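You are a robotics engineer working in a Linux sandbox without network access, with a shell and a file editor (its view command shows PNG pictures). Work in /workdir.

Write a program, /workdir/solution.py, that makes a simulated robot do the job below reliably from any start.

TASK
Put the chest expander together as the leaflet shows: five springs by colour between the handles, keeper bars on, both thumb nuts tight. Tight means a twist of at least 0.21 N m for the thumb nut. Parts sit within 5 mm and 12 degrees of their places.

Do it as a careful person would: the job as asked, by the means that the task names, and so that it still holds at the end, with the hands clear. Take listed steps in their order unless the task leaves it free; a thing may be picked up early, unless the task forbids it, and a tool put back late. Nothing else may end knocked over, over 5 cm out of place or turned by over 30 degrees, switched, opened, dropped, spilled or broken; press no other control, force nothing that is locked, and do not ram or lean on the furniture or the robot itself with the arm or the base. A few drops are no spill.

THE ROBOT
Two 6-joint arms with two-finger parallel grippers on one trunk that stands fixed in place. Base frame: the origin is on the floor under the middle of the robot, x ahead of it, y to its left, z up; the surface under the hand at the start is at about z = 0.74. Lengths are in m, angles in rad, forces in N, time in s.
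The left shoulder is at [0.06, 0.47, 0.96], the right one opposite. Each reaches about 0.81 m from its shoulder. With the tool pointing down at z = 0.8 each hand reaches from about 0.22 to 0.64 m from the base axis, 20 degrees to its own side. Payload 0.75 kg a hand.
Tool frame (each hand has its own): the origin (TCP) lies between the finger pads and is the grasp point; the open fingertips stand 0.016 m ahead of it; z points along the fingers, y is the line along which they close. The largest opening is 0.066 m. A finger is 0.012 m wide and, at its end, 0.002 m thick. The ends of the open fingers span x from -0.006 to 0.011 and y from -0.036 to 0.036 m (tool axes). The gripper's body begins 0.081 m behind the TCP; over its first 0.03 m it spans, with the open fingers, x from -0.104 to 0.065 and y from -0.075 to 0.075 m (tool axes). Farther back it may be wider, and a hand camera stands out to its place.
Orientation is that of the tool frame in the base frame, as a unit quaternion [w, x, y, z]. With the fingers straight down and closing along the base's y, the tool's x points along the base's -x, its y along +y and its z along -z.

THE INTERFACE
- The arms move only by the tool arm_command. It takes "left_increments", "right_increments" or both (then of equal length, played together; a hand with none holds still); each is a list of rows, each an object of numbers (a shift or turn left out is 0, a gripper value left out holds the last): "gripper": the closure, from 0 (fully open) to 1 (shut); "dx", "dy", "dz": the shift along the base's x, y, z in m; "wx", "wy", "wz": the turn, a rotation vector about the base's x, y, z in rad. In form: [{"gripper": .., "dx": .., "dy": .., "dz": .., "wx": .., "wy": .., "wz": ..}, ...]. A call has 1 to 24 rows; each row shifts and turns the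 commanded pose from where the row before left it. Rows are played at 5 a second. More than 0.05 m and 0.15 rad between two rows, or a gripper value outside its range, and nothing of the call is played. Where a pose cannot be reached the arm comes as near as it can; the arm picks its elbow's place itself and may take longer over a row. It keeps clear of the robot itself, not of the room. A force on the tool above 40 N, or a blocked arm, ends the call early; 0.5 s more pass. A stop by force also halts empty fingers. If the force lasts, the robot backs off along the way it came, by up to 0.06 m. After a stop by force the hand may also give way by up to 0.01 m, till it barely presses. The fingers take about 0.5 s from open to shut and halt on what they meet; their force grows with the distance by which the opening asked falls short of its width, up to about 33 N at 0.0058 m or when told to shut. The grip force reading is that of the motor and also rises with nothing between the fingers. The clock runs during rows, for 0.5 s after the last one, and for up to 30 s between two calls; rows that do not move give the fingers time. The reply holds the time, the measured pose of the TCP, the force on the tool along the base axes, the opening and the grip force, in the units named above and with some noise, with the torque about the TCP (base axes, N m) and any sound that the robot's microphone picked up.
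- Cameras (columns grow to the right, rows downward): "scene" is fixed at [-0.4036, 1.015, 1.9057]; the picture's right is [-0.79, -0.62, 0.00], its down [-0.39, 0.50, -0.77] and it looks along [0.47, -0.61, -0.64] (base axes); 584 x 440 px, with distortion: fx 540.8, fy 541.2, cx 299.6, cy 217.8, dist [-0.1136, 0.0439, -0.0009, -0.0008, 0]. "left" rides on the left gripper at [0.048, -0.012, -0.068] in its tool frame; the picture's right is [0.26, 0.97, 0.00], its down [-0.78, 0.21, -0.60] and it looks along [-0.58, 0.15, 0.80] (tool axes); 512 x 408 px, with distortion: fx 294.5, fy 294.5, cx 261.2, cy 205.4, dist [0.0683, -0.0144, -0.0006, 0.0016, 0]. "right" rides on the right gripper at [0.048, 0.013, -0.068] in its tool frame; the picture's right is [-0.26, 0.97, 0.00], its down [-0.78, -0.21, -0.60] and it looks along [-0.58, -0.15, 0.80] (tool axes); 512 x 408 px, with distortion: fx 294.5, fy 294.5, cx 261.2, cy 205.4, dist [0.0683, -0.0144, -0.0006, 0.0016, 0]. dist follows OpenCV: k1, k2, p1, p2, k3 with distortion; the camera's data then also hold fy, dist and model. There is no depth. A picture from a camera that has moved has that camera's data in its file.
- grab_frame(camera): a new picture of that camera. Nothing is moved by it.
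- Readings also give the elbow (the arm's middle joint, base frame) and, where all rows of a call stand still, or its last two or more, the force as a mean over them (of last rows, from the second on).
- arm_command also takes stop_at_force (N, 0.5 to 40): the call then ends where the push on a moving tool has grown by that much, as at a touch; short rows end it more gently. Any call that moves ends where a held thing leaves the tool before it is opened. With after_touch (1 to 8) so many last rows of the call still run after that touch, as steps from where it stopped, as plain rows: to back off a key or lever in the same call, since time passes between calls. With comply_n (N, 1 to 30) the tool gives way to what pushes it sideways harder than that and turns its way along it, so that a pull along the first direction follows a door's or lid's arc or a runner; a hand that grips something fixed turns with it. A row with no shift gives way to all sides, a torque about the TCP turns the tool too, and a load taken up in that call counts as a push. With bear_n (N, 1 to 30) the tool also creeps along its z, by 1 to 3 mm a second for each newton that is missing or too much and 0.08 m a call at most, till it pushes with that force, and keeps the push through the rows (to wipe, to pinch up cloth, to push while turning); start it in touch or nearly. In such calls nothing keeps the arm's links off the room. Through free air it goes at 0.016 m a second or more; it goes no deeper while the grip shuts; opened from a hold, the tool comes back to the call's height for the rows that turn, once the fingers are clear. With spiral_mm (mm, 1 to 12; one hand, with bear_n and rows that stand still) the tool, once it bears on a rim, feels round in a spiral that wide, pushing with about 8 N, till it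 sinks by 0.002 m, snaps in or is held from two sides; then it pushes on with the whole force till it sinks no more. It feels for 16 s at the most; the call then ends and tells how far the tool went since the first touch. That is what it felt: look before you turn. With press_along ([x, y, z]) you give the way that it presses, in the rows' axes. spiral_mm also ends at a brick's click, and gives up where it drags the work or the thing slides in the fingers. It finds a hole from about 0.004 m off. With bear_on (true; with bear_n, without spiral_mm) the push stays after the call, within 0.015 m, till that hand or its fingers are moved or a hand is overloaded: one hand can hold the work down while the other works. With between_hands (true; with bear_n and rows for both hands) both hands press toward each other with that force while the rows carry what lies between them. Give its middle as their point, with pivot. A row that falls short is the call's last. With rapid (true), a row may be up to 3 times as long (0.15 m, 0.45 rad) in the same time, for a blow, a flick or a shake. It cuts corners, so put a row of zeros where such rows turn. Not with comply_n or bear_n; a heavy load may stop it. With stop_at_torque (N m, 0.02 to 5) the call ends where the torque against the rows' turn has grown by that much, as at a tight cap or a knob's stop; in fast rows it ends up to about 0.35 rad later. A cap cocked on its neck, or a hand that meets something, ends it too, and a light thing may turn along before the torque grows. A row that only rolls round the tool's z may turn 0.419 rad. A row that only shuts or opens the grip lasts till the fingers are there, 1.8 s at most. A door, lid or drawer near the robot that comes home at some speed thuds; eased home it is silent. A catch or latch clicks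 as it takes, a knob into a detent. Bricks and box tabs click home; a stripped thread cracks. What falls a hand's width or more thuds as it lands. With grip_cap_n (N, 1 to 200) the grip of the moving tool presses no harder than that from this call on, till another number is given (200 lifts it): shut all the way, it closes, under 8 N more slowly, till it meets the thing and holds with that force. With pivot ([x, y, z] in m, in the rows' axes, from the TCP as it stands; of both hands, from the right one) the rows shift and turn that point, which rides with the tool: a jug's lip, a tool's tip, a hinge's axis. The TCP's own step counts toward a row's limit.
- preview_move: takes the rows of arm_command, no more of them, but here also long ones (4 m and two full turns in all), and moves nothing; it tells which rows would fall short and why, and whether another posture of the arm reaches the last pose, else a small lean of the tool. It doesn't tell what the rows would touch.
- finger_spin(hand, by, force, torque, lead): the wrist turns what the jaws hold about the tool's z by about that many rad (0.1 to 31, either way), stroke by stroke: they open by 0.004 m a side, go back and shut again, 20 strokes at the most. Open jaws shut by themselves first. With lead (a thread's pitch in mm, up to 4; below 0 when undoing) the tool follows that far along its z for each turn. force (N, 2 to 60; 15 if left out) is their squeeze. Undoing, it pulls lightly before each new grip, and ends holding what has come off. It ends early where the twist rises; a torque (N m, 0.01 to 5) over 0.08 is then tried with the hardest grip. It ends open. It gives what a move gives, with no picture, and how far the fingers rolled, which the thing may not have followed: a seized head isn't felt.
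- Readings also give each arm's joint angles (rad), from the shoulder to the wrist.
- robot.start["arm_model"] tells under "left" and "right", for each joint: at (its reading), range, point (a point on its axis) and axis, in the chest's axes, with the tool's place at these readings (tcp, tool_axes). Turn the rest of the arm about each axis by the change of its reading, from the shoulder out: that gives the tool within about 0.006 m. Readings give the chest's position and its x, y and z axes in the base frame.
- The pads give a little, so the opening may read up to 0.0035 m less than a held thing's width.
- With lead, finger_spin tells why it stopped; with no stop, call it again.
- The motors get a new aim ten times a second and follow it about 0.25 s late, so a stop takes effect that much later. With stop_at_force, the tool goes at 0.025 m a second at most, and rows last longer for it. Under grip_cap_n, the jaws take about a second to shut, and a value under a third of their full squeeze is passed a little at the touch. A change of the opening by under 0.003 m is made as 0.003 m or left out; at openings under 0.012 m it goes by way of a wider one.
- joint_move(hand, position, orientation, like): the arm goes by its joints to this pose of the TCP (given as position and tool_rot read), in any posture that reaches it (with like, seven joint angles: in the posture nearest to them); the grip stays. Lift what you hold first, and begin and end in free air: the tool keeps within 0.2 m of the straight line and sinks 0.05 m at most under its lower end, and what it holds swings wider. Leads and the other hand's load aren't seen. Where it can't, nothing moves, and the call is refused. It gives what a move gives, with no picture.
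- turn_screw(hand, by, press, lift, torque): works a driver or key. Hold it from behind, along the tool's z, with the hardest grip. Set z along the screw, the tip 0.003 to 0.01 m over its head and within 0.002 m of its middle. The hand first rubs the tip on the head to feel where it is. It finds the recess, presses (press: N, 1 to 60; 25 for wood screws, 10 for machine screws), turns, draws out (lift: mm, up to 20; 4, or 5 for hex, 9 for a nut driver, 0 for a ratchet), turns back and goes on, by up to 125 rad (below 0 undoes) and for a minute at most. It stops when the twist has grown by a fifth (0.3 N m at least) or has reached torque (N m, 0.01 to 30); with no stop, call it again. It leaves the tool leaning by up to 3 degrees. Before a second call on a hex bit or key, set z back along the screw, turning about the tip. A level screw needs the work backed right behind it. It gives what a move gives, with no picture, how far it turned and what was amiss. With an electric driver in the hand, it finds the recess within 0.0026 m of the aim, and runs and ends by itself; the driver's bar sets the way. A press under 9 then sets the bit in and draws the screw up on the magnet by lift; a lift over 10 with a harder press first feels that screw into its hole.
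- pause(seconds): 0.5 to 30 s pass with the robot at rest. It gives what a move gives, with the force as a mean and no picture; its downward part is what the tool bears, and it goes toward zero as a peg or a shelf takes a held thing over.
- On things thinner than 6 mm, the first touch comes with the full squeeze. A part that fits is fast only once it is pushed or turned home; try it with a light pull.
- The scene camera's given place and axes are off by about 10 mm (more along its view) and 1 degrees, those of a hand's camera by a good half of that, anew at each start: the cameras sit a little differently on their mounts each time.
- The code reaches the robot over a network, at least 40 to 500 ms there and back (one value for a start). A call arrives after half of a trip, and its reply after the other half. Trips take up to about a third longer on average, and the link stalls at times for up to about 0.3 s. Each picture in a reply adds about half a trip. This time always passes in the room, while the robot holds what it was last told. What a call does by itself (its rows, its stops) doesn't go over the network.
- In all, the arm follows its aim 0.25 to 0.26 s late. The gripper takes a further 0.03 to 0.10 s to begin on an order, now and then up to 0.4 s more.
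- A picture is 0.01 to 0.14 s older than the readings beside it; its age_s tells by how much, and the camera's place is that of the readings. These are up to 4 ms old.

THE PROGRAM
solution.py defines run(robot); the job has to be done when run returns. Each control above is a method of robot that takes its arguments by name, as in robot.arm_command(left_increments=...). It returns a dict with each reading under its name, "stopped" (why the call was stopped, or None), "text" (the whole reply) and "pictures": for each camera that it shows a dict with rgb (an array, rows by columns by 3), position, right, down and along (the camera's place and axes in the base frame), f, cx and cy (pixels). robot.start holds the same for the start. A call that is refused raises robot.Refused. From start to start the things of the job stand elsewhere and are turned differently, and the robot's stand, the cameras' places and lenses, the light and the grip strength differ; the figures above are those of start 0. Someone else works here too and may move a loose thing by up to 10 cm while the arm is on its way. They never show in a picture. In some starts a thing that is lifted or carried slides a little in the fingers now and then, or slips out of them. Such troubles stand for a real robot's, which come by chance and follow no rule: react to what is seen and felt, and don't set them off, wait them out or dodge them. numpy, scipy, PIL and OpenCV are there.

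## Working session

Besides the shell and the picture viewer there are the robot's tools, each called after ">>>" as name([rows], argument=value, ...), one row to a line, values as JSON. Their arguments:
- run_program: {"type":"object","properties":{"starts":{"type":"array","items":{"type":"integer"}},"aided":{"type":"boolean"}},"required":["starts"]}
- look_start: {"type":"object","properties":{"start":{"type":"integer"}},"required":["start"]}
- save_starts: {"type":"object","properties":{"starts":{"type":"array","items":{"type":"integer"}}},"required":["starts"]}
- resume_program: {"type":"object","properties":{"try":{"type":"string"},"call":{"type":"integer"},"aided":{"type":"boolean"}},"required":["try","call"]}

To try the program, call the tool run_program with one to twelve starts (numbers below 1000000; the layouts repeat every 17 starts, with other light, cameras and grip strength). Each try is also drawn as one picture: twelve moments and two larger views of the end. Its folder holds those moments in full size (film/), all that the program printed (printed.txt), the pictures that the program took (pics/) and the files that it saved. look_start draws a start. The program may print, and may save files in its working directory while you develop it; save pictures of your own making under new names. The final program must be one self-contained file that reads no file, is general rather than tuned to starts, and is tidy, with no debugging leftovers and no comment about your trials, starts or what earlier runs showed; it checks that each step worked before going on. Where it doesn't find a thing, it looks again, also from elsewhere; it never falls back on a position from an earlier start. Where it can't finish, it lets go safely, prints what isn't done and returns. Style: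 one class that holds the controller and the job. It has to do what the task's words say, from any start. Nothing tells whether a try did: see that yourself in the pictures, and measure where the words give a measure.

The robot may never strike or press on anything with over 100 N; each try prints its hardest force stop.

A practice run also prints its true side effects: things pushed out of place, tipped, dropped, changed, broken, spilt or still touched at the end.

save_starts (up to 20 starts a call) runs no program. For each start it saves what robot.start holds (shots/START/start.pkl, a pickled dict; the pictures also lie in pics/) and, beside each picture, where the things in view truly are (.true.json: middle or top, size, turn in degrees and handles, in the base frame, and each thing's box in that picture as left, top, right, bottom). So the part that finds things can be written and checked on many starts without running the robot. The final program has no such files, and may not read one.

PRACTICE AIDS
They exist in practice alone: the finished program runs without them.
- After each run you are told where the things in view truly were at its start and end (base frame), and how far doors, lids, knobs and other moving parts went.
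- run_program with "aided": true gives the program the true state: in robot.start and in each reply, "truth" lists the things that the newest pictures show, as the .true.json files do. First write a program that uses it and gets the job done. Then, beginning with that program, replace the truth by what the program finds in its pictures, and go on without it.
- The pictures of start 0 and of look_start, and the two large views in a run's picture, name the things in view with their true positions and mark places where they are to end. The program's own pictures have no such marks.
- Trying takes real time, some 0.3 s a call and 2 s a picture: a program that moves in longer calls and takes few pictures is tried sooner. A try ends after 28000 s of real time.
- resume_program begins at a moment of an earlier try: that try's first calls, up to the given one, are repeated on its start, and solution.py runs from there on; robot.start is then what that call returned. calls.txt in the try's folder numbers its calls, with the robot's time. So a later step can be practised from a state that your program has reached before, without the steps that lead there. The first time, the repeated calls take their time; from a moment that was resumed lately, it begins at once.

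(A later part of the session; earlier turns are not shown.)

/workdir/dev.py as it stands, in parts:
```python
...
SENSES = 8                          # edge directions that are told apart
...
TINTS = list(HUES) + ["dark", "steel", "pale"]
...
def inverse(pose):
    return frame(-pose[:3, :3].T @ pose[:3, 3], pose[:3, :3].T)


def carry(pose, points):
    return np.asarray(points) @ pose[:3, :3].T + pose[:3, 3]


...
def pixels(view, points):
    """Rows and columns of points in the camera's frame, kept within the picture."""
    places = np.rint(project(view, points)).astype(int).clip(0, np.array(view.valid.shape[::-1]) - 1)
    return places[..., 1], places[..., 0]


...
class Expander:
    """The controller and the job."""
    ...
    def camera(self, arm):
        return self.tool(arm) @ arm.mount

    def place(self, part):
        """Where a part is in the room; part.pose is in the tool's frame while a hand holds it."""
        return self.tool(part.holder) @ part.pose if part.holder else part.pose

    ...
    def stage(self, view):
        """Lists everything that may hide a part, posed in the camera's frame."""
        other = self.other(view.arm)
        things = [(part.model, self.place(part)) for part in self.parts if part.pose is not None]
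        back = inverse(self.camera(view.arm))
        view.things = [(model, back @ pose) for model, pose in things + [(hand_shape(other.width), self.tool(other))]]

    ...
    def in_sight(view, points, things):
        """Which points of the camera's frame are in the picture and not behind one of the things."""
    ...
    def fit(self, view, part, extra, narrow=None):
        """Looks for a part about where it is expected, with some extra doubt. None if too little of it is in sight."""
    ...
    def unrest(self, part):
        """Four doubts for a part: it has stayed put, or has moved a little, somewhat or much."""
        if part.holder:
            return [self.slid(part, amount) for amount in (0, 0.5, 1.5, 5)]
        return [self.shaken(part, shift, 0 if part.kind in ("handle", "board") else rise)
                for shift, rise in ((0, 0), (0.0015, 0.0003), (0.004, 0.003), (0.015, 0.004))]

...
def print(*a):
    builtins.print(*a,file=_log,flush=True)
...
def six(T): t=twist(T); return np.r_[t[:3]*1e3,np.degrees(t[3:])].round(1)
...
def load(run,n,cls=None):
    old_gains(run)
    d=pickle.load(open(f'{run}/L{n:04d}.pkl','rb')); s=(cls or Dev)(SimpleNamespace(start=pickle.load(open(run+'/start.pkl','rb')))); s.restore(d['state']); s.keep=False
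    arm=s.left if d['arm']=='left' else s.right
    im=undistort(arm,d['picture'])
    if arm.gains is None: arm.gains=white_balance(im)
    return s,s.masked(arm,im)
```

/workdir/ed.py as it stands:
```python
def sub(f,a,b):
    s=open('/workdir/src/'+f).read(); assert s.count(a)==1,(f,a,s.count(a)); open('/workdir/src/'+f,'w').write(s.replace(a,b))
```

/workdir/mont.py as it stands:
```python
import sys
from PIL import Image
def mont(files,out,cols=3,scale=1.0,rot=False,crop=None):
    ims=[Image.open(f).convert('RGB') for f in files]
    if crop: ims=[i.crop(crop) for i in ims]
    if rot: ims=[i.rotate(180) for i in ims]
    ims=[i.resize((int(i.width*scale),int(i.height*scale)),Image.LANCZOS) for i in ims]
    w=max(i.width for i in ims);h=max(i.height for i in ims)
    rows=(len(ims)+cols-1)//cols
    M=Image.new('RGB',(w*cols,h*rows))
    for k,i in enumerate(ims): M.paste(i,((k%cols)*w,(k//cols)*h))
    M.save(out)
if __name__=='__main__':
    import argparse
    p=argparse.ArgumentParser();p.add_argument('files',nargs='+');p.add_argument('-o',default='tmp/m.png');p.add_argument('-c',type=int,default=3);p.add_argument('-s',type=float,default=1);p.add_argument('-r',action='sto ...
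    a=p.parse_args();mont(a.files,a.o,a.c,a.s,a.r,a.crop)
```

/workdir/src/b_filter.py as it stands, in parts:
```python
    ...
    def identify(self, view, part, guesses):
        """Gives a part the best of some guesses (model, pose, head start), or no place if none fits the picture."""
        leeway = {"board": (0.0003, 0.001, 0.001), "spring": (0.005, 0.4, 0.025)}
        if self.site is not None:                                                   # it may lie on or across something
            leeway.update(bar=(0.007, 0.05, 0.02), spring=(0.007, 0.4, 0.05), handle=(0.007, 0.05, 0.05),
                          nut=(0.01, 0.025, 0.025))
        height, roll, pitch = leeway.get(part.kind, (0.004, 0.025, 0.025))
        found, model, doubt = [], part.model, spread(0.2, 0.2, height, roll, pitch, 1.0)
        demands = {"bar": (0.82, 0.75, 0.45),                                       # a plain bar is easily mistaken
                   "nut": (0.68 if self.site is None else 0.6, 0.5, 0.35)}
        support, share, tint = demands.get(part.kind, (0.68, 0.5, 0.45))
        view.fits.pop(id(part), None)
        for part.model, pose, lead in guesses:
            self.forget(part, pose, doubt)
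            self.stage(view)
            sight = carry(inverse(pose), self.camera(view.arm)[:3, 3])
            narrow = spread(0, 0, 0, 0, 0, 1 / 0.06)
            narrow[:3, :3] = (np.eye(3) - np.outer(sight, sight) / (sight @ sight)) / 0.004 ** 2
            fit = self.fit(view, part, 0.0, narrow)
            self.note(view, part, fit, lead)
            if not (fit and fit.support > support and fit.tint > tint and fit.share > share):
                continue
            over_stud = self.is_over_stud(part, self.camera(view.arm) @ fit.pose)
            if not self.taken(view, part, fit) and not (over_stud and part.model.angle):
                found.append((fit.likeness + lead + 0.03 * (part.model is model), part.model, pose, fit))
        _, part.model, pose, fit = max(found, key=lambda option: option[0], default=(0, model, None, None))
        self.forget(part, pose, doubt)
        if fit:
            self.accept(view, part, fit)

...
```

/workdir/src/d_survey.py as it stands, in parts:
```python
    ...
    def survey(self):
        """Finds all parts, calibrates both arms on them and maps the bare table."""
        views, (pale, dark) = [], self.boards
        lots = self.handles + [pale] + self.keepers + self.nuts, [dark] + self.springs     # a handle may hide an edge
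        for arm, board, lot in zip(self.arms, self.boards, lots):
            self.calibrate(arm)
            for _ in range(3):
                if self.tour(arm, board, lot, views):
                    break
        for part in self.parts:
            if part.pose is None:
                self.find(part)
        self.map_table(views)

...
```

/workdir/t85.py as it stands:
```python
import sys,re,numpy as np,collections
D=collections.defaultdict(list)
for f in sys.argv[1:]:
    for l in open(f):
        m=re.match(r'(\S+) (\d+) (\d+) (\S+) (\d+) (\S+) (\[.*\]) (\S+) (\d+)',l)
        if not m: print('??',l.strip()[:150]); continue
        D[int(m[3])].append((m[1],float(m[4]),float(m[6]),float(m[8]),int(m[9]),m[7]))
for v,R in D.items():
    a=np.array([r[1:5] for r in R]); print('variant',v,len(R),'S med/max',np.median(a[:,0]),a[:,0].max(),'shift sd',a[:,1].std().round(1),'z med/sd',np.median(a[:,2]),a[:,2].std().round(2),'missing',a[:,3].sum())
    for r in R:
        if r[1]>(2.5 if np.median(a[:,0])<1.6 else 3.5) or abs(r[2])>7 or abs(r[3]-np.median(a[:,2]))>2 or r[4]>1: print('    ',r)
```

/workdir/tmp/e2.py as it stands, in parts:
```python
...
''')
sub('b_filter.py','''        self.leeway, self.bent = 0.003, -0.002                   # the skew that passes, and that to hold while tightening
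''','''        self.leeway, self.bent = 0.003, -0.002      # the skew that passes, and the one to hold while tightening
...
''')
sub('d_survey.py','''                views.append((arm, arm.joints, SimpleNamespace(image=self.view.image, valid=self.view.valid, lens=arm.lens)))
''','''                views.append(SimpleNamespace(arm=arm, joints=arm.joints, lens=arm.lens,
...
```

```bash
cd /workdir; export OMP_NUM_THREADS=1; cp -r src tmp/src_0740; python3 - <<'E'
import sys; sys.path.insert(0,'/workdir')
from ed import sub
sub('b_filter.py','''                   "nut": (0.68 if self.site is None else 0.6, 0.5, 0.35)}''','''                   "nut": (0.68 if self.site is None else 0.6, 0.5, 0.35), "board": (0.68, 0.33, 0.45)}''')
E
python3 build.py
R=$(ls -d runs/045* runs/042* runs/039* runs/038*); A=$(echo "$R" | awk 'NR%2'); B=$(echo "$R" | awk 'NR%2==0')
(python3 t84.py r "[1,3]" "[0]" $A > tmp/b1.txt 2>&1 &) ; python3 t84.py r "[1,3]" "[0]" $B > tmp/b2.txt 2>&1; sleep 20; python3 t85.py tmp/b1.txt tmp/b2.txt
```

```text
?? 039_start265 0 1 FileNotFoundError(2, 'No such file or directory')
?? 039_start265 0 3 FileNotFoundError(2, 'No such file or directory')
?? 039_start267 0 1 FileNotFoundError(2, 'No such file or directory')
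?? 039_start267 0 3 FileNotFoundError(2, 'No such file or directory')
?? 039_start269 0 1 FileNotFoundError(2, 'No such file or directory')
?? 039_start269 0 3 FileNotFoundError(2, 'No such file or directory')
?? 039_start271 0 1 FileNotFoundError(2, 'No such file or directory')
?? 039_start271 0 3 FileNotFoundError(2, 'No such file or directory')
?? 039_start273 0 1 FileNotFoundError(2, 'No such file or directory')
?? 039_start273 0 3 FileNotFoundError(2, 'No such file or directory')
?? 039_start275 0 1 FileNotFoundError(2, 'No such file or directory')
?? 039_start275 0 3 FileNotFoundError(2, 'No such file or directory')
?? 039_start266 0 1 FileNotFoundError(2, 'No such file or directory')
?? 039_start266 0 3 FileNotFoundError(2, 'No such file or directory')
?? 039_start268 0 1 FileNotFoundError(2, 'No such file or directory')
?? 039_start268 0 3 FileNotFoundError(2, 'No such file or directory')
?? 039_start270 0 1 FileNotFoundError(2, 'No such file or directory')
?? 039_start270 0 3 FileNotFoundError(2, 'No such file or directory')
?? 039_start272 0 1 FileNotFoundError(2, 'No such file or directory')
?? 039_start272 0 3 FileNotFoundError(2, 'No such file or directory')
?? 039_start274 0 1 FileNotFoundError(2, 'No such file or directory')
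?? 039_start274 0 3 FileNotFoundError(2, 'No such file or directory')
?? 039_start276 0 1 FileNotFoundError(2, 'No such file or directory')
?? 039_start276 0 3 FileNotFoundError(2, 'No such file or directory')
variant 1 36 S med/max 1.8 6.7 shift sd 1.4 z med/sd 759.0 1.7 missing 0.0
     ('045_start318', 5.5, 0.7, 764.1, 0, '[0.6, 0.8, -2.6, -1.1, 1.2, 0.9]')
     ('045_start335', 6.7, -3.2, 767.7, 0, '[2.8, 0.3, -3.2, -1.8, 2.6, 2.8]')
variant 3 36 S med/max 1.7 3.1 shift sd 1.4 z med/sd 758.95 0.52 missing 1.0
```

```bash
cd /workdir; cat tmp/b1.txt tmp/b2.txt | grep -v FileNot | sort | awk '{print}' | cut -c1-110
```

```text
038_start253 0 1 1.3 28 2.1 [-0.2, 0.5, 0.1, -0.6, 1.2, -1.0] 758.9 0
038_start253 0 3 1.4 28 2.3 [-0.0, 0.6, 0.1, -0.6, 1.2, -1.0] 758.7 0
038_start254 0 1 1.8 29 -0.1 [-1.0, -0.3, 0.8, -1.5, 0.9, -1.4] 758.9 0
038_start254 0 3 2.1 28 -0.2 [-0.0, -0.4, 0.9, -1.5, 0.8, -1.4] 758.9 0
038_start255 0 1 1.8 25 0.8 [-0.3, -0.7, 1.1, 2.2, -3.6, 4.0] 759.6 0
038_start255 0 3 1.9 25 0.1 [-0.3, -0.7, 0.9, 2.2, -3.4, 4.0] 759.5 0
038_start256 0 1 1.3 28 -0.6 [0.1, -0.3, 0.5, 0.3, -1.4, -0.0] 759.1 0
038_start256 0 3 1.3 28 -0.6 [-0.6, -0.3, 0.5, 0.3, -1.4, -0.0] 759.1 0
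038_start257 0 1 1.7 28 -0.6 [0.6, -0.8, 1.2, -1.2, -1.3, 0.0] 759.2 0
038_start257 0 3 1.6 28 -0.8 [0.5, -0.8, 1.1, -1.2, -1.2, 0.0] 759.2 0
038_start258 0 1 2.1 28 0.6 [-1.5, -0.5, 0.6, 0.8, 1.3, 0.9] 759.1 0
038_start258 0 3 1.7 26 0.5 [-0.5, -0.5, 0.7, 0.7, 1.3, 0.9] 758.4 0
038_start259 0 1 1.9 28 -1.5 [-0.5, 0.0, -0.1, 0.1, 1.9, -2.0] 759.2 0
038_start259 0 3 1.9 28 -1.6 [-0.4, 0.0, -0.1, 0.1, 2.0, -2.0] 759.1 0
038_start260 0 1 1.9 29 -1.1 [1.3, -0.5, 0.7, -0.5, -0.8, 1.7] 758.7 0
038_start260 0 3 1.5 29 -1.1 [0.3, -0.4, 0.5, -0.5, -0.6, 1.7] 758.6 0
038_start261 0 1 1.9 27 -0.4 [0.9, -0.8, 1.3, -0.9, 0.7, 1.5] 759.4 0
038_start261 0 3 1.9 27 -0.5 [0.9, -0.7, 1.2, -0.8, 0.7, 1.5] 759.4 0
038_start262 0 1 1.7 29 -1.6 [-1.0, -0.4, 0.3, 1.4, 1.9, -3.9] 759.0 0
038_start262 0 3 0.9 29 0.5 [-0.9, -0.2, 0.3, 1.3, 1.5, -3.9] 758.9 0
038_start263 0 1 1.8 26 -2.4 [-1.0, -1.2, 1.6, -1.3, -2.2, -1.8] 759.5 0
038_start263 0 3 1.7 26 -2.6 [-0.4, -1.2, 1.5, -1.3, -2.1, -1.8] 759.6 0
038_start264 0 1 2.6 28 0.8 [1.0, -0.4, 0.5, 3.4, 0.8, -0.5] 760.0 0
038_start264 0 3 3.1 28 0.1 [-0.4, -0.5, 0.6, 3.4, 0.8, -0.6] 759.4 0
042_start301 0 1 2.4 29 -0.8 [0.0, 0.1, 0.0, -1.8, -1.0, 3.1] 758.2 0
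042_start301 0 3 0.8 29 1.2 [-0.3, 0.5, -0.4, -1.6, -0.8, 2.9] 759.2 0
042_start302 0 1 1.3 30 -0.1 [0.2, -0.5, 1.0, -3.7, 0.3, 3.0] 758.4 0
042_start302 0 3 1.2 30 -0.2 [0.3, -0.7, 1.4, -3.7, 0.1, 3.1] 758.7 0
042_start303 0 1 1.1 29 1.2 [0.2, 0.7, -0.6, -0.5, 1.8, 4.0] 758.2 0
042_start303 0 3 1.0 29 1.0 [0.1, 0.7, -0.5, -0.5, 1.8, 4.1] 758.3 0
042_start304 0 1 1.1 29 2.2 [-0.2, 0.4, 0.3, -0.6, 1.1, -0.8] 758.6 0
042_start304 0 3 1.1 29 2.1 [-0.0, 0.5, 0.2, -0.6, 1.2, -0.9] 758.5 0
042_start305 0 1 2.0 28 0.5 [-1.8, 0.2, 0.1, -1.5, 1.3, -1.8] 759.1 0
042_start305 0 3 2.0 28 0.8 [0.1, -0.1, 0.7, -1.5, 0.9, -1.5] 758.9 0
042_start306 0 1 1.3 24 -1.5 [0.4, -0.9, 0.9, 2.2, -3.4, 3.8] 759.4 0
042_start306 0 3 1.5 24 -2.3 [-0.4, -0.8, 0.6, 2.2, -3.1, 3.8] 759.1 0
042_start307 0 1 2.3 29 -1.0 [-0.3, -1.2, 1.7, 0.4, -1.6, 0.3] 759.6 0
042_start307 0 3 2.2 28 -1.3 [-0.5, -1.2, 1.7, 0.4, -1.5, 0.2] 759.6 0
042_start308 0 1 1.5 27 -2.7 [0.4, -0.7, 0.7, -1.3, -0.8, -0.2] 758.7 0
042_start308 0 3 1.5 27 -2.6 [0.5, -0.6, 0.5, -1.3, -0.8, -0.3] 758.8 0
042_start309 0 1 2.0 27 -0.6 [-1.4, -0.6, 0.6, 0.6, 1.3, 1.3] 758.8 0
042_start309 0 3 2.3 28 -1.2 [-0.4, -0.7, 0.6, 0.6, 1.4, 1.3] 758.8 0
042_start310 0 1 1.9 25 -2.1 [-0.4, -0.5, 0.5, 0.1, 1.8, -1.8] 758.4 0
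042_start310 0 3 1.9 25 -2.2 [-0.5, -0.5, 0.5, 0.1, 1.8, -1.8] 758.4 0
042_start311 0 1 1.9 31 -1.2 [-0.0, -0.2, 0.3, -0.5, -0.6, 1.6] 758.6 0
042_start311 0 3 1.5 31 -1.3 [-0.1, -0.1, 0.1, -0.5, -0.5, 1.5] 758.9 0
042_start312 0 1 0.9 30 -0.7 [0.5, -0.5, 0.6, -1.1, 1.1, 1.0] 759.0 0
042_start312 0 3 0.9 30 -0.7 [0.5, -0.4, 0.6, -1.1, 1.1, 1.0] 759.1 0
045_start318 0 1 5.5 29 0.7 [0.6, 0.8, -2.6, -1.1, 1.2, 0.9] 764.1 0
045_start318 0 3 1.5 29 2.4 [0.8, 1.2, -1.5, -1.3, -0.1, 2.4] 760.4 0
045_start319 0 1 2.0 29 -1.5 [0.2, 0.3, -0.5, -3.6, 1.1, 2.8] 758.3 0
045_start319 0 3 2.1 29 -2.1 [1.1, -0.3, 0.3, -3.6, 0.9, 2.8] 759.1 0
045_start325 0 1 1.6 28 -1.2 [0.9, -0.9, 1.2, -1.3, -1.5, 0.1] 759.5 0
045_start325 0 3 1.7 28 -1.2 [1.0, -0.7, 1.0, -1.3, -1.4, 0.0] 759.7 0
045_start326 0 1 2.1 29 -1.4 [-0.9, -0.7, 0.6, 0.7, 1.4, 1.1] 758.7 0
045_start326 0 3 2.2 29 -1.8 [-0.7, -0.7, 0.5, 0.7, 1.5, 1.1] 758.6 0
045_start327 0 1 2.3 28 -2.4 [-0.7, -0.4, 0.2, 0.1, 2.0, -2.0] 758.7 0
045_start327 0 3 2.3 28 -2.5 [-0.6, -0.3, 0.2, 0.1, 2.0, -2.0] 758.6 0
045_start328 0 1 1.1 28 -0.9 [0.3, -0.4, 0.6, -0.5, -0.7, 1.7] 759.0 0
045_start328 0 3 1.5 28 -0.6 [0.5, -0.2, 0.4, -0.5, -0.6, 1.6] 759.0 0
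045_start329 0 1 0.9 30 0.5 [0.7, -0.0, 0.2, -1.1, 1.1, 1.0] 759.0 0
045_start329 0 3 0.9 30 0.3 [0.5, -0.0, 0.2, -1.1, 1.1, 1.0] 759.1 0
045_start330 0 1 1.8 28 -1.6 [-1.2, -0.6, 0.5, 1.3, 1.8, -3.8] 759.0 0
045_start330 0 3 1.8 28 -1.5 [-1.2, -0.6, 0.6, 1.3, 1.7, -3.8] 758.9 0
045_start331 0 1 2.0 28 -3.4 [-0.9, -1.8, 2.5, -1.4, -2.5, -1.4] 759.3 0
045_start331 0 3 1.9 28 -3.0 [0.1, -1.7, 2.4, -1.4, -2.5, -1.4] 759.6 0
045_start332 0 1 0.7 25 -2.2 [0.6, -0.6, 0.4, 3.3, 1.1, -0.6] 758.4 0
045_start332 0 3 0.7 24 -2.3 [0.0, -0.6, 0.3, 3.3, 1.1, -0.6] 758.8 1
045_start333 0 1 1.5 28 1.0 [-0.3, 0.0, 0.4, -0.8, -1.4, 0.5] 758.7 0
045_start333 0 3 1.8 29 -0.6 [0.6, 0.4, -0.6, -0.8, -0.8, 0.1] 758.8 0
045_start335 0 1 6.7 24 -3.2 [2.8, 0.3, -3.2, -1.8, 2.6, 2.8] 767.7 0
045_start335 0 3 1.9 26 1.3 [-0.3, 0.8, -1.3, -1.2, -0.0, 2.1] 760.8 0
```

```bash
cd /workdir; export OMP_NUM_THREADS=1; sed -n 17,30p runs/045_start332/log.txt; cat > t91.py <<'E'
import sys,pickle,json,glob
from dev import *
import dev
dev.print=lambda *a:None
run='runs/045_start332'
class Q(Dev):
    study=Expander.study
    def note(s,view,part,fit,lead):
        builtins.print('  note',part.name,round(lead,2),fit and (round(fit.support,2),round(fit.tint,2),round(fit.share,2)))
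for n in (46,):
    s,v=load(run,n,Q)
    s.study(v,s.springs+[s.boards[1]])
    for p in [s.boards[1]]+s.springs: builtins.print(p.name,None if p.pose is None else six(p.pose))
E
python3 t91.py;  python3 t84.py r "[1,3]" "[1,2,3]" runs/045_start332 runs/038_start264; python3 mont.py runs/045_start332/L0046.jpg runs/045_start332/L0049.jpg runs/045_start332/L0052.jpg runs/045_start332/L0055.jpg runs/045_start332/L0059.jpg -c 3 -s 1.0
```

```text
31 toured left 0.4 [-0.1  0.1  0.1]
40 fingers right 3 0.98
   L43 r ok *da86/n/0
   L46 r ok *da81/n/0 *re86/n/0 *bl84/n/0 *bl76/n/0 *ye-- *ye--
   L49 r ok *da83/0/1 *re88/0/1 *bl90/0/0 *bl94/0/1 *ye87/n/0 *ye--
   L52 r ok *da94/0/1 *re91/0/1 *bl88/0/1 *bl81/0/1 *ye89/0/1 *ye--
   L55 r ok *da89/0/1 *ha-- *ha-- *re86/0/1 *bl82/0/1 *bl88/0/1 *ye87/0/1 *ye--
   L59 r ok *da89/0/1 *ha-- *ha93/0/2 *re90/0/0 *bl76/0/1 *bl67/0/1 *ye86/0/1 *ye--
59 toured right 0.8 [ 2.6  0.1 -2.4]
   L62 r ok da89/0/1 bl85/0/1 bl86/0/1 ye90/0/1 *ye88/n/0
   L65 r FAIL re94/0/1 bl91/0/0 bl86/0/1 ye89/0/0 *ye--
   L68 r ok da96/0/1 re90/0/0 bl88/0/0 bl84/0/0 ye88/0/0 *ye86/n/0
   L71 l ok pa100/0/1 ha91/0/1 th95/0/0 *th97/n/0
   L74 l ok ha92/0/1 ke96/0/1 th88/0/0 *th95/n/0
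  note yellow spring 0.89 (np.float64(0.8), np.float32(0.38), 0.97)
  note yellow spring 0.87 (np.float64(0.81), np.float32(0.38), 0.97)
  note blue spring 1.09 (np.float64(0.86), np.float32(0.91), 0.98)
  note blue spring 1.04 (np.float64(0.76), np.float32(0.88), 0.94)
  note red spring 1.12 (np.float64(0.83), np.float32(0.99), 0.93)
  note blue spring 1.11 (np.float64(0.87), np.float32(0.91), 0.93)
  note blue spring 1.02 (np.float64(0.78), np.float32(0.86), 0.94)
  note yellow spring 0.89 (np.float64(0.8), np.float32(0.38), 0.97)
  note yellow spring 0.87 (np.float64(0.81), np.float32(0.38), 0.97)
  note dark board 1.26 (np.float64(0.83), np.float32(0.98), 0.82)
  note dark board 0.98 (np.float64(0.5), np.float32(0.96), 0.8)
  note dark board 0.93 (np.float64(0.55), np.float32(0.44), 0.81)
  note dark board 0.77 (np.float64(0.27), np.float32(0.94), 0.91)
  note dark board 0.77 (np.float64(0.39), np.float32(0.83), 0.77)
  note dark board 0.77 (np.float64(0.46), np.float32(0.97), 0.44)
dark board [ 462.1 -411.   740.     0.     0.   174.2]
yellow spring None
blue spring [ 457.8 -453.3  757.5   -0.9    5.3  174.2]
red spring [ 453.6 -495.2  757.5   -1.     1.7  174.3]
blue spring [ 471.  -327.2  757.3   -0.9    6.6  174. ]
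yellow spring None
045_start332 1 1 0.7 29 -2.3 [0.3, -0.6, 0.3, 3.3, 1.1, -0.6] 758.9 0
045_start332 1 3 0.7 24 -1.7 [0.2, -0.5, 0.3, 3.3, 1.0, -0.6] 758.9 1
045_start332 2 1 0.7 29 -1.9 [0.6, -0.4, 0.2, 3.3, 1.1, -0.6] 759.0 0
045_start332 2 3 0.7 24 -1.9 [0.2, -0.6, 0.4, 3.3, 1.1, -0.6] 758.9 1
045_start332 3 1 0.7 24 -2.1 [0.4, -0.6, 0.4, 3.3, 1.1, -0.6] 759.0 1
045_start332 3 3 0.7 24 -2.0 [0.2, -0.6, 0.4, 3.3, 1.1, -0.6] 758.9 1
038_start264 1 1 2.9 28 0.3 [0.3, -0.6, 0.7, 3.4, 0.7, -0.5] 760.0 0
038_start264 1 3 3.0 28 0.0 [-0.6, -0.5, 0.6, 3.4, 0.9, -0.6] 759.4 0
038_start264 2 1 2.8 28 0.2 [-0.1, -0.6, 0.7, 3.3, 0.8, -0.3] 759.8 0
038_start264 2 3 3.1 27 0.4 [-0.6, -0.6, 0.7, 3.3, 0.7, -0.4] 759.8 0
038_start264 3 1 2.4 27 0.3 [-0.6, -0.5, 0.5, 3.4, 0.9, -0.6] 760.2 0
038_start264 3 3 2.5 27 0.6 [-0.4, -0.4, 0.5, 3.3, 0.9, -0.6] 760.0 0
```

View /workdir/tmp/m.png

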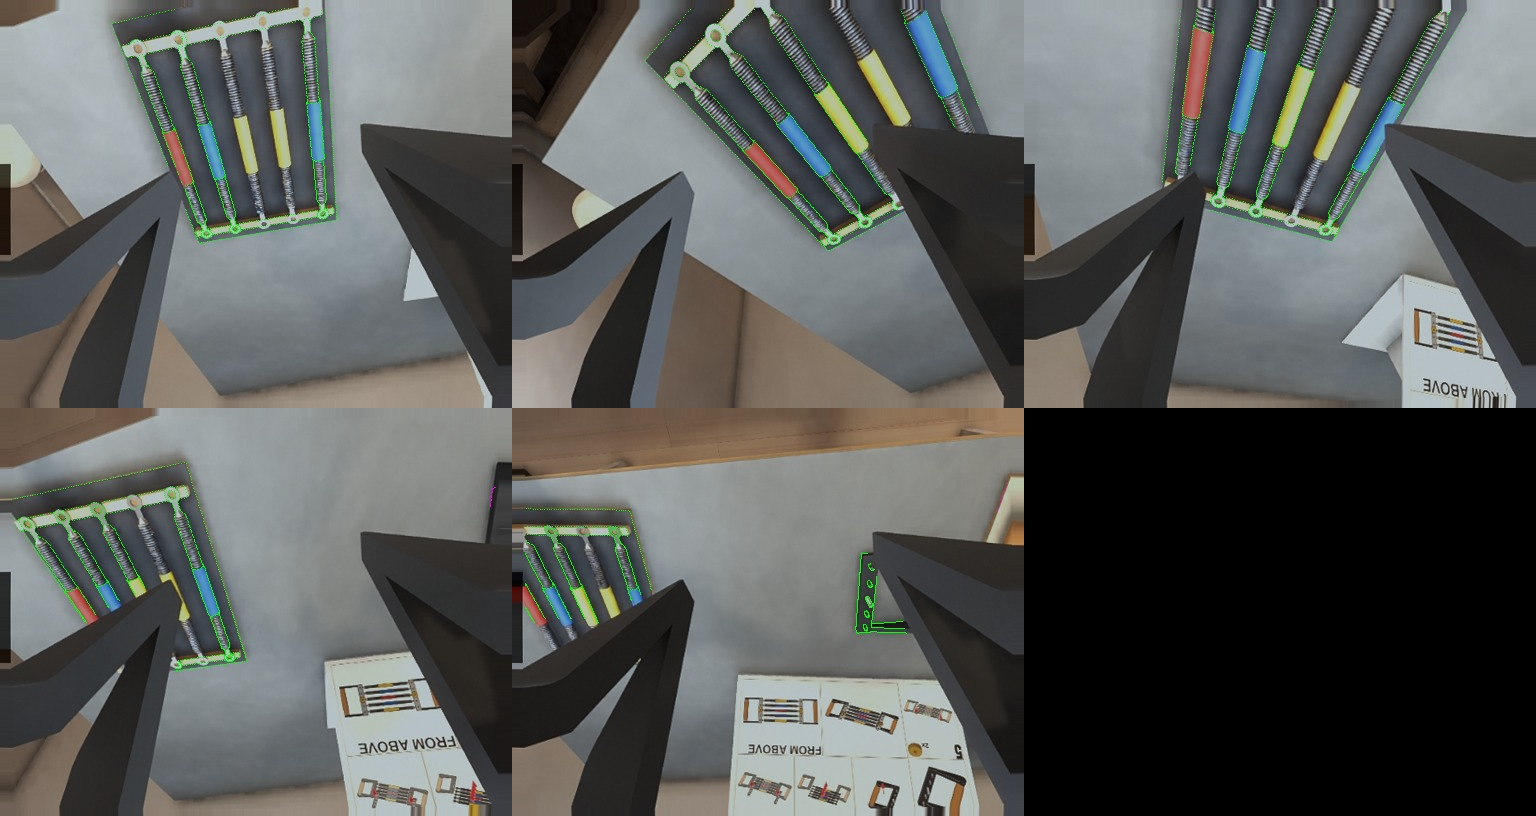

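```bash
cd /workdir; export OMP_NUM_THREADS=1; cat > t92.py <<'E'
import sys,pickle,json,glob,os
from dev import *
import dev
dev.print=lambda *a:None
for run in sys.argv[1:]:
    ns=[int(l.split()[0][1:]) for l in open(run+'/log.txt') if l.startswith('   L') and '*ye' in l and '*ye--' not in l]
    ns=[n for n in ns if os.path.exists(f'{run}/L{n:04d}.pkl')]
    ns=ns[1:3]+ns[5::4]
    own=[];cross=[]
    for n in ns:
        s,v=load(run,n); s.stage(v)
        for p in s.springs:
            if p.pose is None: continue
            T=inverse(s.camera(v.arm))@s.place(p)
            P=carry(T,p.model.spots+(0,0,5e-4))
            if s.in_sight(v,P,v.things).sum()<8: continue
            f=s.fit(v,p,s.unrest(p)[1])
            if not f or f.support<0.65: continue
            P=carry(f.pose,p.model.spots); 
            for c in ('yellow','red','blue'):
                cu=v.cues[(SENSES+TINTS.index(c),*pixels(v,P))]; t=(cu.sum()+1)/(len(cu)+1)
                if c not in p.name: cross.append(t)
            if 'yellow' in p.name: own.append(f.tint)
    builtins.print(run[5:],len(own),np.sort(own)[:6].round(2),'cross',np.max(cross).round(2) if cross else None,flush=True)
E
R=$(ls -d runs/045* runs/042* runs/038*); A=$(echo "$R" | awk 'NR%2'); B=$(echo "$R" | awk 'NR%2==0')
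(python3 t92.py $A > tmp/b1.txt 2>&1 &) ; python3 t92.py $B > tmp/b2.txt 2>&1; sleep 15; sort tmp/b1.txt tmp/b2.txt
```

```text
038_start253 14 [0.65 0.82 0.83 0.89 0.91 0.91] cross 0.18
038_start254 15 [0.96 0.96 0.97 0.99 0.99 0.99] cross 0.2
038_start255 8 [0.83 0.9  0.98 0.98 0.99 0.99] cross 0.18
038_start256 17 [0.89 0.93 0.96 0.98 0.98 0.99] cross 0.21
038_start257 15 [0.9  0.94 0.97 0.99 0.99 0.99] cross 0.22
038_start258 15 [0.36 0.96 0.97 0.99 0.99 0.99] cross 0.08
038_start259 11 [0.93 0.95 0.97 0.98 0.98 0.99] cross 0.25
038_start260 17 [0.61 0.96 0.98 0.99 0.99 0.99] cross 0.22
038_start261 4 [0.99 1.   1.   1.  ] cross 0.18
038_start262 15 [0.52 0.69 0.83 0.85 0.92 0.92] cross 0.23
038_start263 11 [0.83 0.83 0.95 0.96 0.97 0.97] cross 0.26
038_start264 12 [0.86 0.92 0.97 0.97 0.98 0.99] cross 0.2
042_start301 15 [0.42 0.77 0.83 0.83 0.85 0.88] cross 0.19
042_start302 14 [0.71 0.88 0.9  0.9  0.95 0.97] cross 0.23
042_start303 14 [0.88 0.9  0.96 0.97 0.97 0.97] cross 0.27
042_start304 16 [0.96 0.98 0.99 0.99 0.99 0.99] cross 0.21
042_start305 16 [0.98 0.98 0.98 0.98 0.98 0.98] cross 0.25
042_start306 12 [0.59 0.75 0.83 0.83 0.84 0.85] cross 0.17
042_start307 17 [0.9  0.95 0.97 0.97 0.97 0.98] cross 0.24
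042_start308 16 [0.93 0.97 0.98 0.99 0.99 0.99] cross 0.19
042_start309 15 [0.65 0.89 0.91 0.92 0.93 0.94] cross 0.19
042_start310 8 [0.94 0.95 0.97 0.97 0.97 0.98] cross 0.27
042_start311 16 [0.71 0.91 0.95 0.96 0.98 0.98] cross 0.2
042_start312 15 [0.57 0.67 0.81 0.82 0.83 0.83] cross 0.18
045_start318 12 [0.95 0.96 0.96 0.97 0.98 0.98] cross 0.22
045_start319 15 [0.56 0.98 0.98 0.99 0.99 0.99] cross 0.25
045_start325 15 [0.57 0.86 0.89 0.9  0.95 0.96] cross 0.21
045_start326 15 [0.84 0.85 0.91 0.92 0.95 0.96] cross 0.22
045_start327 11 [0.75 0.87 0.93 0.94 0.94 0.98] cross 0.23
045_start328 15 [0.8  0.91 0.95 0.97 0.99 0.99] cross 0.22
045_start329 15 [0.95 0.97 0.98 0.98 0.99 0.99] cross 0.25
045_start330 15 [0.94 0.98 0.98 0.98 1.   1.  ] cross 0.25
045_start331 15 [0.69 0.83 0.95 0.95 0.95 0.96] cross 0.24
045_start332 11 [0.45 0.48 0.72 0.77 0.81 0.82] cross 0.18
045_start333 14 [0.74 0.95 0.98 0.99 0.99 0.99] cross 0.22
045_start335 17 [0.35 0.37 0.38 0.7  0.71 0.92] cross 0.19
```

```bash
cd /workdir; export OMP_NUM_THREADS=1; python3 - <<'E'
import sys; sys.path.insert(0,'/workdir')
from ed import sub
sub('b_filter.py','''                   "nut": (0.68 if self.site is None else 0.6, 0.5, 0.35), "board": (0.68, 0.33, 0.45)}''','''                   "nut": (0.68 if self.site is None else 0.6, 0.5, 0.35),
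                   "board": (0.68, 0.33, 0.45), "spring": (0.68, 0.5, 0.33)}''')
sub('d_survey.py','''        lots = self.handles + [pale] + self.keepers + self.nuts, [dark] + self.springs     # a handle may hide an edge
''','''        lots = self.handles + [pale] + self.keepers + self.nuts, self.springs + [dark]      # first what may hide edges
''')
E
python3 build.py; python3 t84.py r "[3]" "[0,1,2]" runs/045_start332; python3 t84.py l "[2]" "[0]" runs/045_start33*; cat final.py; python3 final.py
```

```text
045_start332 0 3 0.6 30 -2.3 [0.0, -0.5, 0.2, 3.3, 1.2, -0.6] 758.9 0
045_start332 1 3 0.7 30 -2.6 [-0.2, -0.6, 0.2, 3.3, 1.2, -0.6] 758.8 0
045_start332 2 3 0.6 30 -2.1 [-0.2, -0.5, 0.2, 3.3, 1.1, -0.6] 758.8 0
045_start330 0 2 0.6 29 -0.1 [0.8, 0.2, -0.5, 2.6, -1.3, -1.1] 747.2 0
045_start331 0 2 0.7 27 1.3 [-0.2, 0.5, -0.6, -0.0, 0.3, -0.5] 747.9 0
045_start332 0 2 0.4 21 0.8 [-0.4, 0.0, 0.2, -3.8, 0.1, 0.0] 747.6 1
045_start333 0 2 0.6 27 3.7 [0.0, 0.6, -0.0, -0.1, 3.3, -2.5] 748.0 0
045_start335 0 2 0.7 29 2.8 [-0.1, 0.2, 0.3, 1.5, -1.5, 0.5] 747.5 0
"""Builds the finished program (no development hooks) as final_solution.py; with an argument also as solution.py."""
import glob,re,sys,ast
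text=''.join(open(f).read() for f in sorted(glob.glob('src/[a-f]_*.py')))
text=re.sub(r'        else:\n +self\.report\("rejected".*\n','',text)
text=re.sub(r'(?m)^ +self\.(report|note)\(.*\n','',text)
text=text.replace('\n    def note(self, *args):\n        pass\n','')
text=text.replace('def observe(what, *needed)','def observe(*needed)').replace('observe("hover", ','observe(')
text=re.sub(r'observe\("\w+"\)','observe()',text)
text=text.rstrip('\n')+'\n\n\ndef run(robot):\n    Expander(robot).work()\n'
tree=ast.parse(text)
open('final_solution.py','w').write(text)
if sys.argv[1:]: open('solution.py','w').write(text)
for i,l in enumerate(text.split('\n'),1):
    if len(l)>120 or l!=l.rstrip(): print(i,len(l),l.strip()[:150])
names=[n.id for n in ast.walk(tree) if isinstance(n,ast.Name) and isinstance(n.ctx,ast.Load)]+[n.attr for n in ast.walk(tree) if isinstance(n,ast.Attribute) and isinstance(n.ctx,ast.Load)]
for n in ast.walk(tree):
    if isinstance(n,ast.FunctionDef):
        if n.name not in names and n.name not in('run','__init__'): print('unused function',n.name)
        loads={m.id for m in ast.walk(n) if isinstance(m,ast.Name) and isinstance(m.ctx,ast.Load)}
        stores={m.id for m in ast.walk(n) if isinstance(m,ast.Name) and isinstance(m.ctx,ast.Store)}|{a.arg for a in n.args.args}
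        if stores-loads-{'_'}: print('unused in',n.name,stores-loads-{'_'})
    if isinstance(n,ast.Attribute) and isinstance(n.ctx,ast.Store) and n.attr not in names: print('attribute never read',n.attr,n.lineno)
    if isinstance(n,ast.Call) and getattr(n.func,'id','')=='SimpleNamespace':
        for k in n.keywords:
            if k.arg not in names: print('field never read',k.arg,n.lineno)
import builtins
defined={n.id for n in ast.walk(tree) if isinstance(n,ast.Name) and isinstance(n.ctx,ast.Store)}|{n.name for n in ast.walk(tree) if isinstance(n,(ast.FunctionDef,ast.ClassDef))}|{n.arg for n in ast.walk(tree) if isinstance(n,ast.arg)}|{(n.asname or n.name) for n in ast.walk(tree) if isinstance(n,ast.alias)}|{n.name for n in ast.walk(tree) if isinstance(n,ast.ExceptHandler)}|set(dir(builtins))
print('undefined',{n.id for n in ast.walk(tree) if isinstance(n,ast.Name)}-defined)
selfs={n.attr for n in ast.walk(tree) if isinstance(n,ast.Attribute) and getattr(n.value,'id','')=='self' and isinstance(n.ctx,ast.Load)}
print('unknown attributes',selfs-defined-{n.attr for n in ast.walk(tree) if isinstance(n,ast.Attribute) and isinstance(n.ctx,ast.Store)}, len(text.split('\n')),'lines')
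undefined set()
unknown attributes set() 2152 lines
```

```bash
cd /workdir; a=$(grep -n "def seems_tumbled" final_solution.py | cut -d: -f1); b=$(grep -n "the overview" final_solution.py | cut -d: -f1); sed -n "$((a+6)),${b}p" final_solution.py
```

```text
    # ---------------------------------------------------------------------------------- moving

    def call(self, control, **arguments):
        reply = self.absorb(getattr(self.robot, control)(**arguments))
        for arm in self.arms if reply["stopped"] else ():
            arm.aim, arm.adrift = arm.joints + self.SAG, True
        return reply

    @staticmethod
    def reach(arm, goal, elbow=0.5):
        """The joint readings that put the tool truly at the goal, or None if the arm cannot take that pose well."""
        swing = -bearing(goal[:3, 3] - arm.points[1])
        seed = np.array([arm.side * swing, 0, 1.2, 0, 1.4, arm.side * (swing + yaw_of(goal) + np.pi)])
        joints = solve(arm, frame(-arm.shift) @ goal, seed + arm.offsets)
        if joints is None:
            return None
        joints = joints - arm.offsets
        joints[5] = wrap(joints[5])
        in_range = (joints > arm.limits[:, 0] + 0.06).all() and (joints < arm.limits[:, 1] - 0.06).all()
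        return joints if in_range and joints[2] > elbow and abs(joints[3]) < 1.5 and joints[4] > 0.25 else None

    def move(self, arm, goal, pace=1.0, touch=False):
        target = self.reach(arm, goal, elbow=0.3)
        if target is None:
            raise RuntimeError(f"the {arm.name} hand cannot reach {goal[:3, 3].round(2)}")
        self.drive(arm, target - arm.play * np.exp(-np.abs(target - arm.joints) / 0.03), pace, touch)

    def drive(self, arm, target, pace=1.0, touch=False):
        """Takes the tool along a straight line to these joint readings, aiming past each joint's friction."""
        start = arm.joints
        begin, end = chain(arm, start)[0], chain(arm, target)[0]
        span = max(np.linalg.norm(end[:3, 3] - begin[:3, 3]) / 0.04, np.abs(target - start).max() / 0.11)
        count = int(np.ceil(1.5 * span / pace + 1e-6))
        rows, before, aim = [], start, chain(arm, arm.aim)[0]
        for share in 0.5 - 0.5 * np.cos(np.pi * np.arange(1, count + 1) / count):
            joints = start + share * (target - start)
            on_line = frame((begin + share * (end - begin))[:3, 3], chain(arm, joints)[0][:3, :3])
            straight = solve(arm, on_line, joints)
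            joints = straight if straight is not None and straight[2] > 0.3 else joints
            sense = np.sign(joints - before) * (np.abs(joints - start) > 0.001)
            before, arm.aim = joints, joints + arm.bias + arm.band * sense
            rows += self.rows(aim, chain(arm, arm.aim)[0])
            aim = chain(arm, arm.aim)[0]
        for first in range(0, len(rows), 24):
            stopped = self.call("arm_command", **{arm.name + "_increments": rows[first:first + 24]})["stopped"]
            if stopped:
                raise RuntimeError(stopped)
        error, far = target - arm.joints, np.abs(target - start).max() > 0.1
        if np.abs(error).max() > 0.15:
            arm.aim, arm.adrift = arm.joints + self.SAG, True
            raise RuntimeError(f"the {arm.name} arm does not follow")
        if not touch:
            arm.bias = arm.bias + error * (0.9 if far else 0.3)
            arm.band = np.clip(arm.band + error * sense * (0.03 if far else 0.15), 0.5 * self.BAND, 1.6 * self.BAND)

    @staticmethod
    def rows(begin, end):
        change = np.r_[end[:3, 3] - begin[:3, 3], twist(end @ inverse(begin))[3:]]
        count = int(max(np.linalg.norm(change[:3]) / 0.049, np.linalg.norm(change[3:]) / 0.148)) + 1
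        return [dict(zip(("dx", "dy", "dz", "wx", "wy", "wz"), map(float, change / count))) for _ in range(count)]

    def miss(self, arm, goal, points=((0, 0, 0.012),)):
        """How far these points of the tool are from where the goal would put them."""
        return carry(self.tool(arm), points) - carry(goal, points)

    def nudge(self, arm, goal, points=((0, 0, 0.012),), touch=False, pace=1.0):
        """A small correction. A heavy joint takes part only if it gains more than its sticking costs."""
        tool, twists = self.tool(arm), self.tool_rates(arm)[:, arm.at_offsets]
        weights = np.array([1, 1, 0.5]) / np.sqrt(len(points))
        rates = np.vstack([(twists[:3] + np.cross(twists[3:].T, point).T) * weights[:, None]
                           for point in carry(tool, points)] + [0.04 * twists[3:]])
        gap = np.r_[(-self.miss(arm, goal, points) * weights).ravel(), 0.04 * twist(goal @ inverse(tool))[3:]]
        options = []
        for heavy in itertools.product((0, 1), repeat=3):
            used = np.array(heavy + (1, 1, 1))
            change = np.linalg.lstsq(rates * used, gap, rcond=None)[0]
            cost = np.square(gap - rates @ change).sum() + np.square(rates * used * 0.0025).sum()
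            options.append((cost, heavy, change))
        self.drive(arm, arm.joints + min(options)[2], pace, touch)

    def settle(self, arm, goal, within, points=((0, 0, 0.012),), height=0.0015, tries=10):
        """Corrects the pose until the points are close enough to their places, or the tool proves to be held up."""
        bias, held_up = arm.bias, 0
        for _ in range(tries):
            miss = self.miss(arm, goal, points)
            if np.linalg.norm(miss[:, :2], axis=1).max() < within and abs(miss[:, 2].mean()) < height:
                return True
            held_up = held_up + 1 if miss[:, 2].mean() > height else 0
            if held_up > 3:
                break
            self.nudge(arm, goal, points)
        arm.bias = bias
        return False

    def roll(self, arm, angle, rate=0.4, still=0, **options):
        """Turns the wrist alone, clockwise as seen from above. Tells why it was stopped, if it was."""
        count = min(int(abs(angle) / rate) + 1, 24)
        row = dict(zip(("wx", "wy", "wz"), map(float, -arm.side * chain(arm, arm.aim)[1][3:, 5] * angle / count)))
        arm.aim = arm.aim - (0, 0, 0, 0, 0, arm.side * angle)
        rows = [row] * count + [{"dx": 0.0}] * still
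        return self.call("arm_command", **{arm.name + "_increments": rows}, **options)["stopped"]

    @staticmethod
    def wound(arm):
        """How far the wrist stands anticlockwise of the middle of its range."""
        return arm.side * arm.joints[5]

    def relax(self, arm):
        """Takes back any push, so that the tool stays where it is when the fingers open."""
        self.drive(arm, arm.joints, touch=True)

    def grip(self, arm, width, **options):
        closure, arm.shut = float(np.clip(1 - width / self.OPEN, 0, 1)), width == 0
        self.call("arm_command", **{arm.name + "_increments": [{"gripper": closure}]}, **options)

    def look(self, arm, *wanted):
        """Takes a picture at rest and learns from it. Tells whether the first wanted part was made out."""
        self.view = self.masked(arm, self.picture(arm))
        return self.study(self.view, wanted)

    def viewpoint(self, arm, spot, distance, yaw=np.pi, tilts=(0, 0.25, 0.5)):
        """A tool pose within reach from which the camera has the spot above the middle of its picture."""
        for tilt, swing in itertools.product(tilts, (0, 0.4, -0.4, 0.8, -0.8)):
            pose = downward((0, 0, 0), yaw + swing, tilt)
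            pose = frame(spot - carry(pose @ arm.mount, distance * np.array([0, -0.28, 0.96]))) @ pose
            if self.reach(arm, pose) is not None:
                return pose
        return None

    def aloft(self, arm, pose):
        """The pose at a height that clears everything on the table, drawn in if the arm cannot reach so far.
        A spring goes higher, since it may swing down in the fingers."""
        pose = raised(pose, max(self.CLEAR + 0.05 * (arm.part in self.springs) - pose[2, 3], 0))
        inward = (arm.points[1] - pose[:3, 3]) * (1, 1, 0)
        options = (frame(share * inward) @ pose for share in (0, 0.02, 0.04, 0.08))
        return next((option for option in options if self.reach(arm, option, 0.35) is not None), pose)

    def travel(self, arm, goal, pace=1.0):
        """Goes to a pose, by way of a safe height unless it is near."""
        here = self.tool(arm)
        if np.linalg.norm((goal - here)[:2, 3]) > 0.03 or np.linalg.norm(twist(inverse(here) @ goal)[3:]) > 0.3:
            self.make_room(arm, goal)
            self.rise(arm)
            above = self.aloft(arm, goal)
            if above[2, 3] > goal[2, 3] + 0.01:
                self.move(arm, above, pace)
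        self.move(arm, goal, pace)

    def make_room(self, arm, goal):
        """Sends the other hand to its side if it is in the way."""
        other = self.other(arm)
        gaps = np.linspace(self.tool(arm)[:2, 3], goal[:2, 3], 9) - self.tool(other)[:2, 3]
        if np.linalg.norm(gaps, axis=1).min() < 0.235 or (arm.side * gaps[:, 1]).min() < 0.12:
            self.rest(other)

    def release(self, arm):
        """Opens the fingers round a nut on its stud or a handle on the table."""
        self.relax(arm)
        for handle in self.handles:
            if handle.holder is arm:
                self.hand_over(handle, None)
                self.shake([handle], 0.003)
                self.rests(handle, TABLE)
        self.grip(arm, 0.048, grip_cap_n=200)

    def rise(self, arm):
        if arm.shut and not arm.part:
            self.release(arm)
        above = self.aloft(arm, self.tool(arm))
        if above[2, 3] > self.tool(arm)[2, 3] + 0.01:
            self.move(arm, above, pace=0.5)

    def rest(self, arm):
        """Takes a hand to its side. An arm whose aim is no longer well known is given a new one there."""
        self.rise(arm)
        self.move(arm, downward((0.36, arm.side * 0.45, 1.0), np.pi))
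        if arm.adrift:
            pose = chain(arm, arm.joints + self.SAG)[0]
            arm.aim, arm.bias, arm.adrift = arm.joints + self.SAG, self.SAG, False
            self.call("joint_move", hand=arm.name, position=pose[:3, 3].tolist(),
                      orientation=np.roll(Rotation.from_matrix(pose[:3, :3]).as_quat(), 1).tolist(),
                      like=self.reply[arm.name + "_joint angles"])

    # ---------------------------------------------------------------------------- the overview
```

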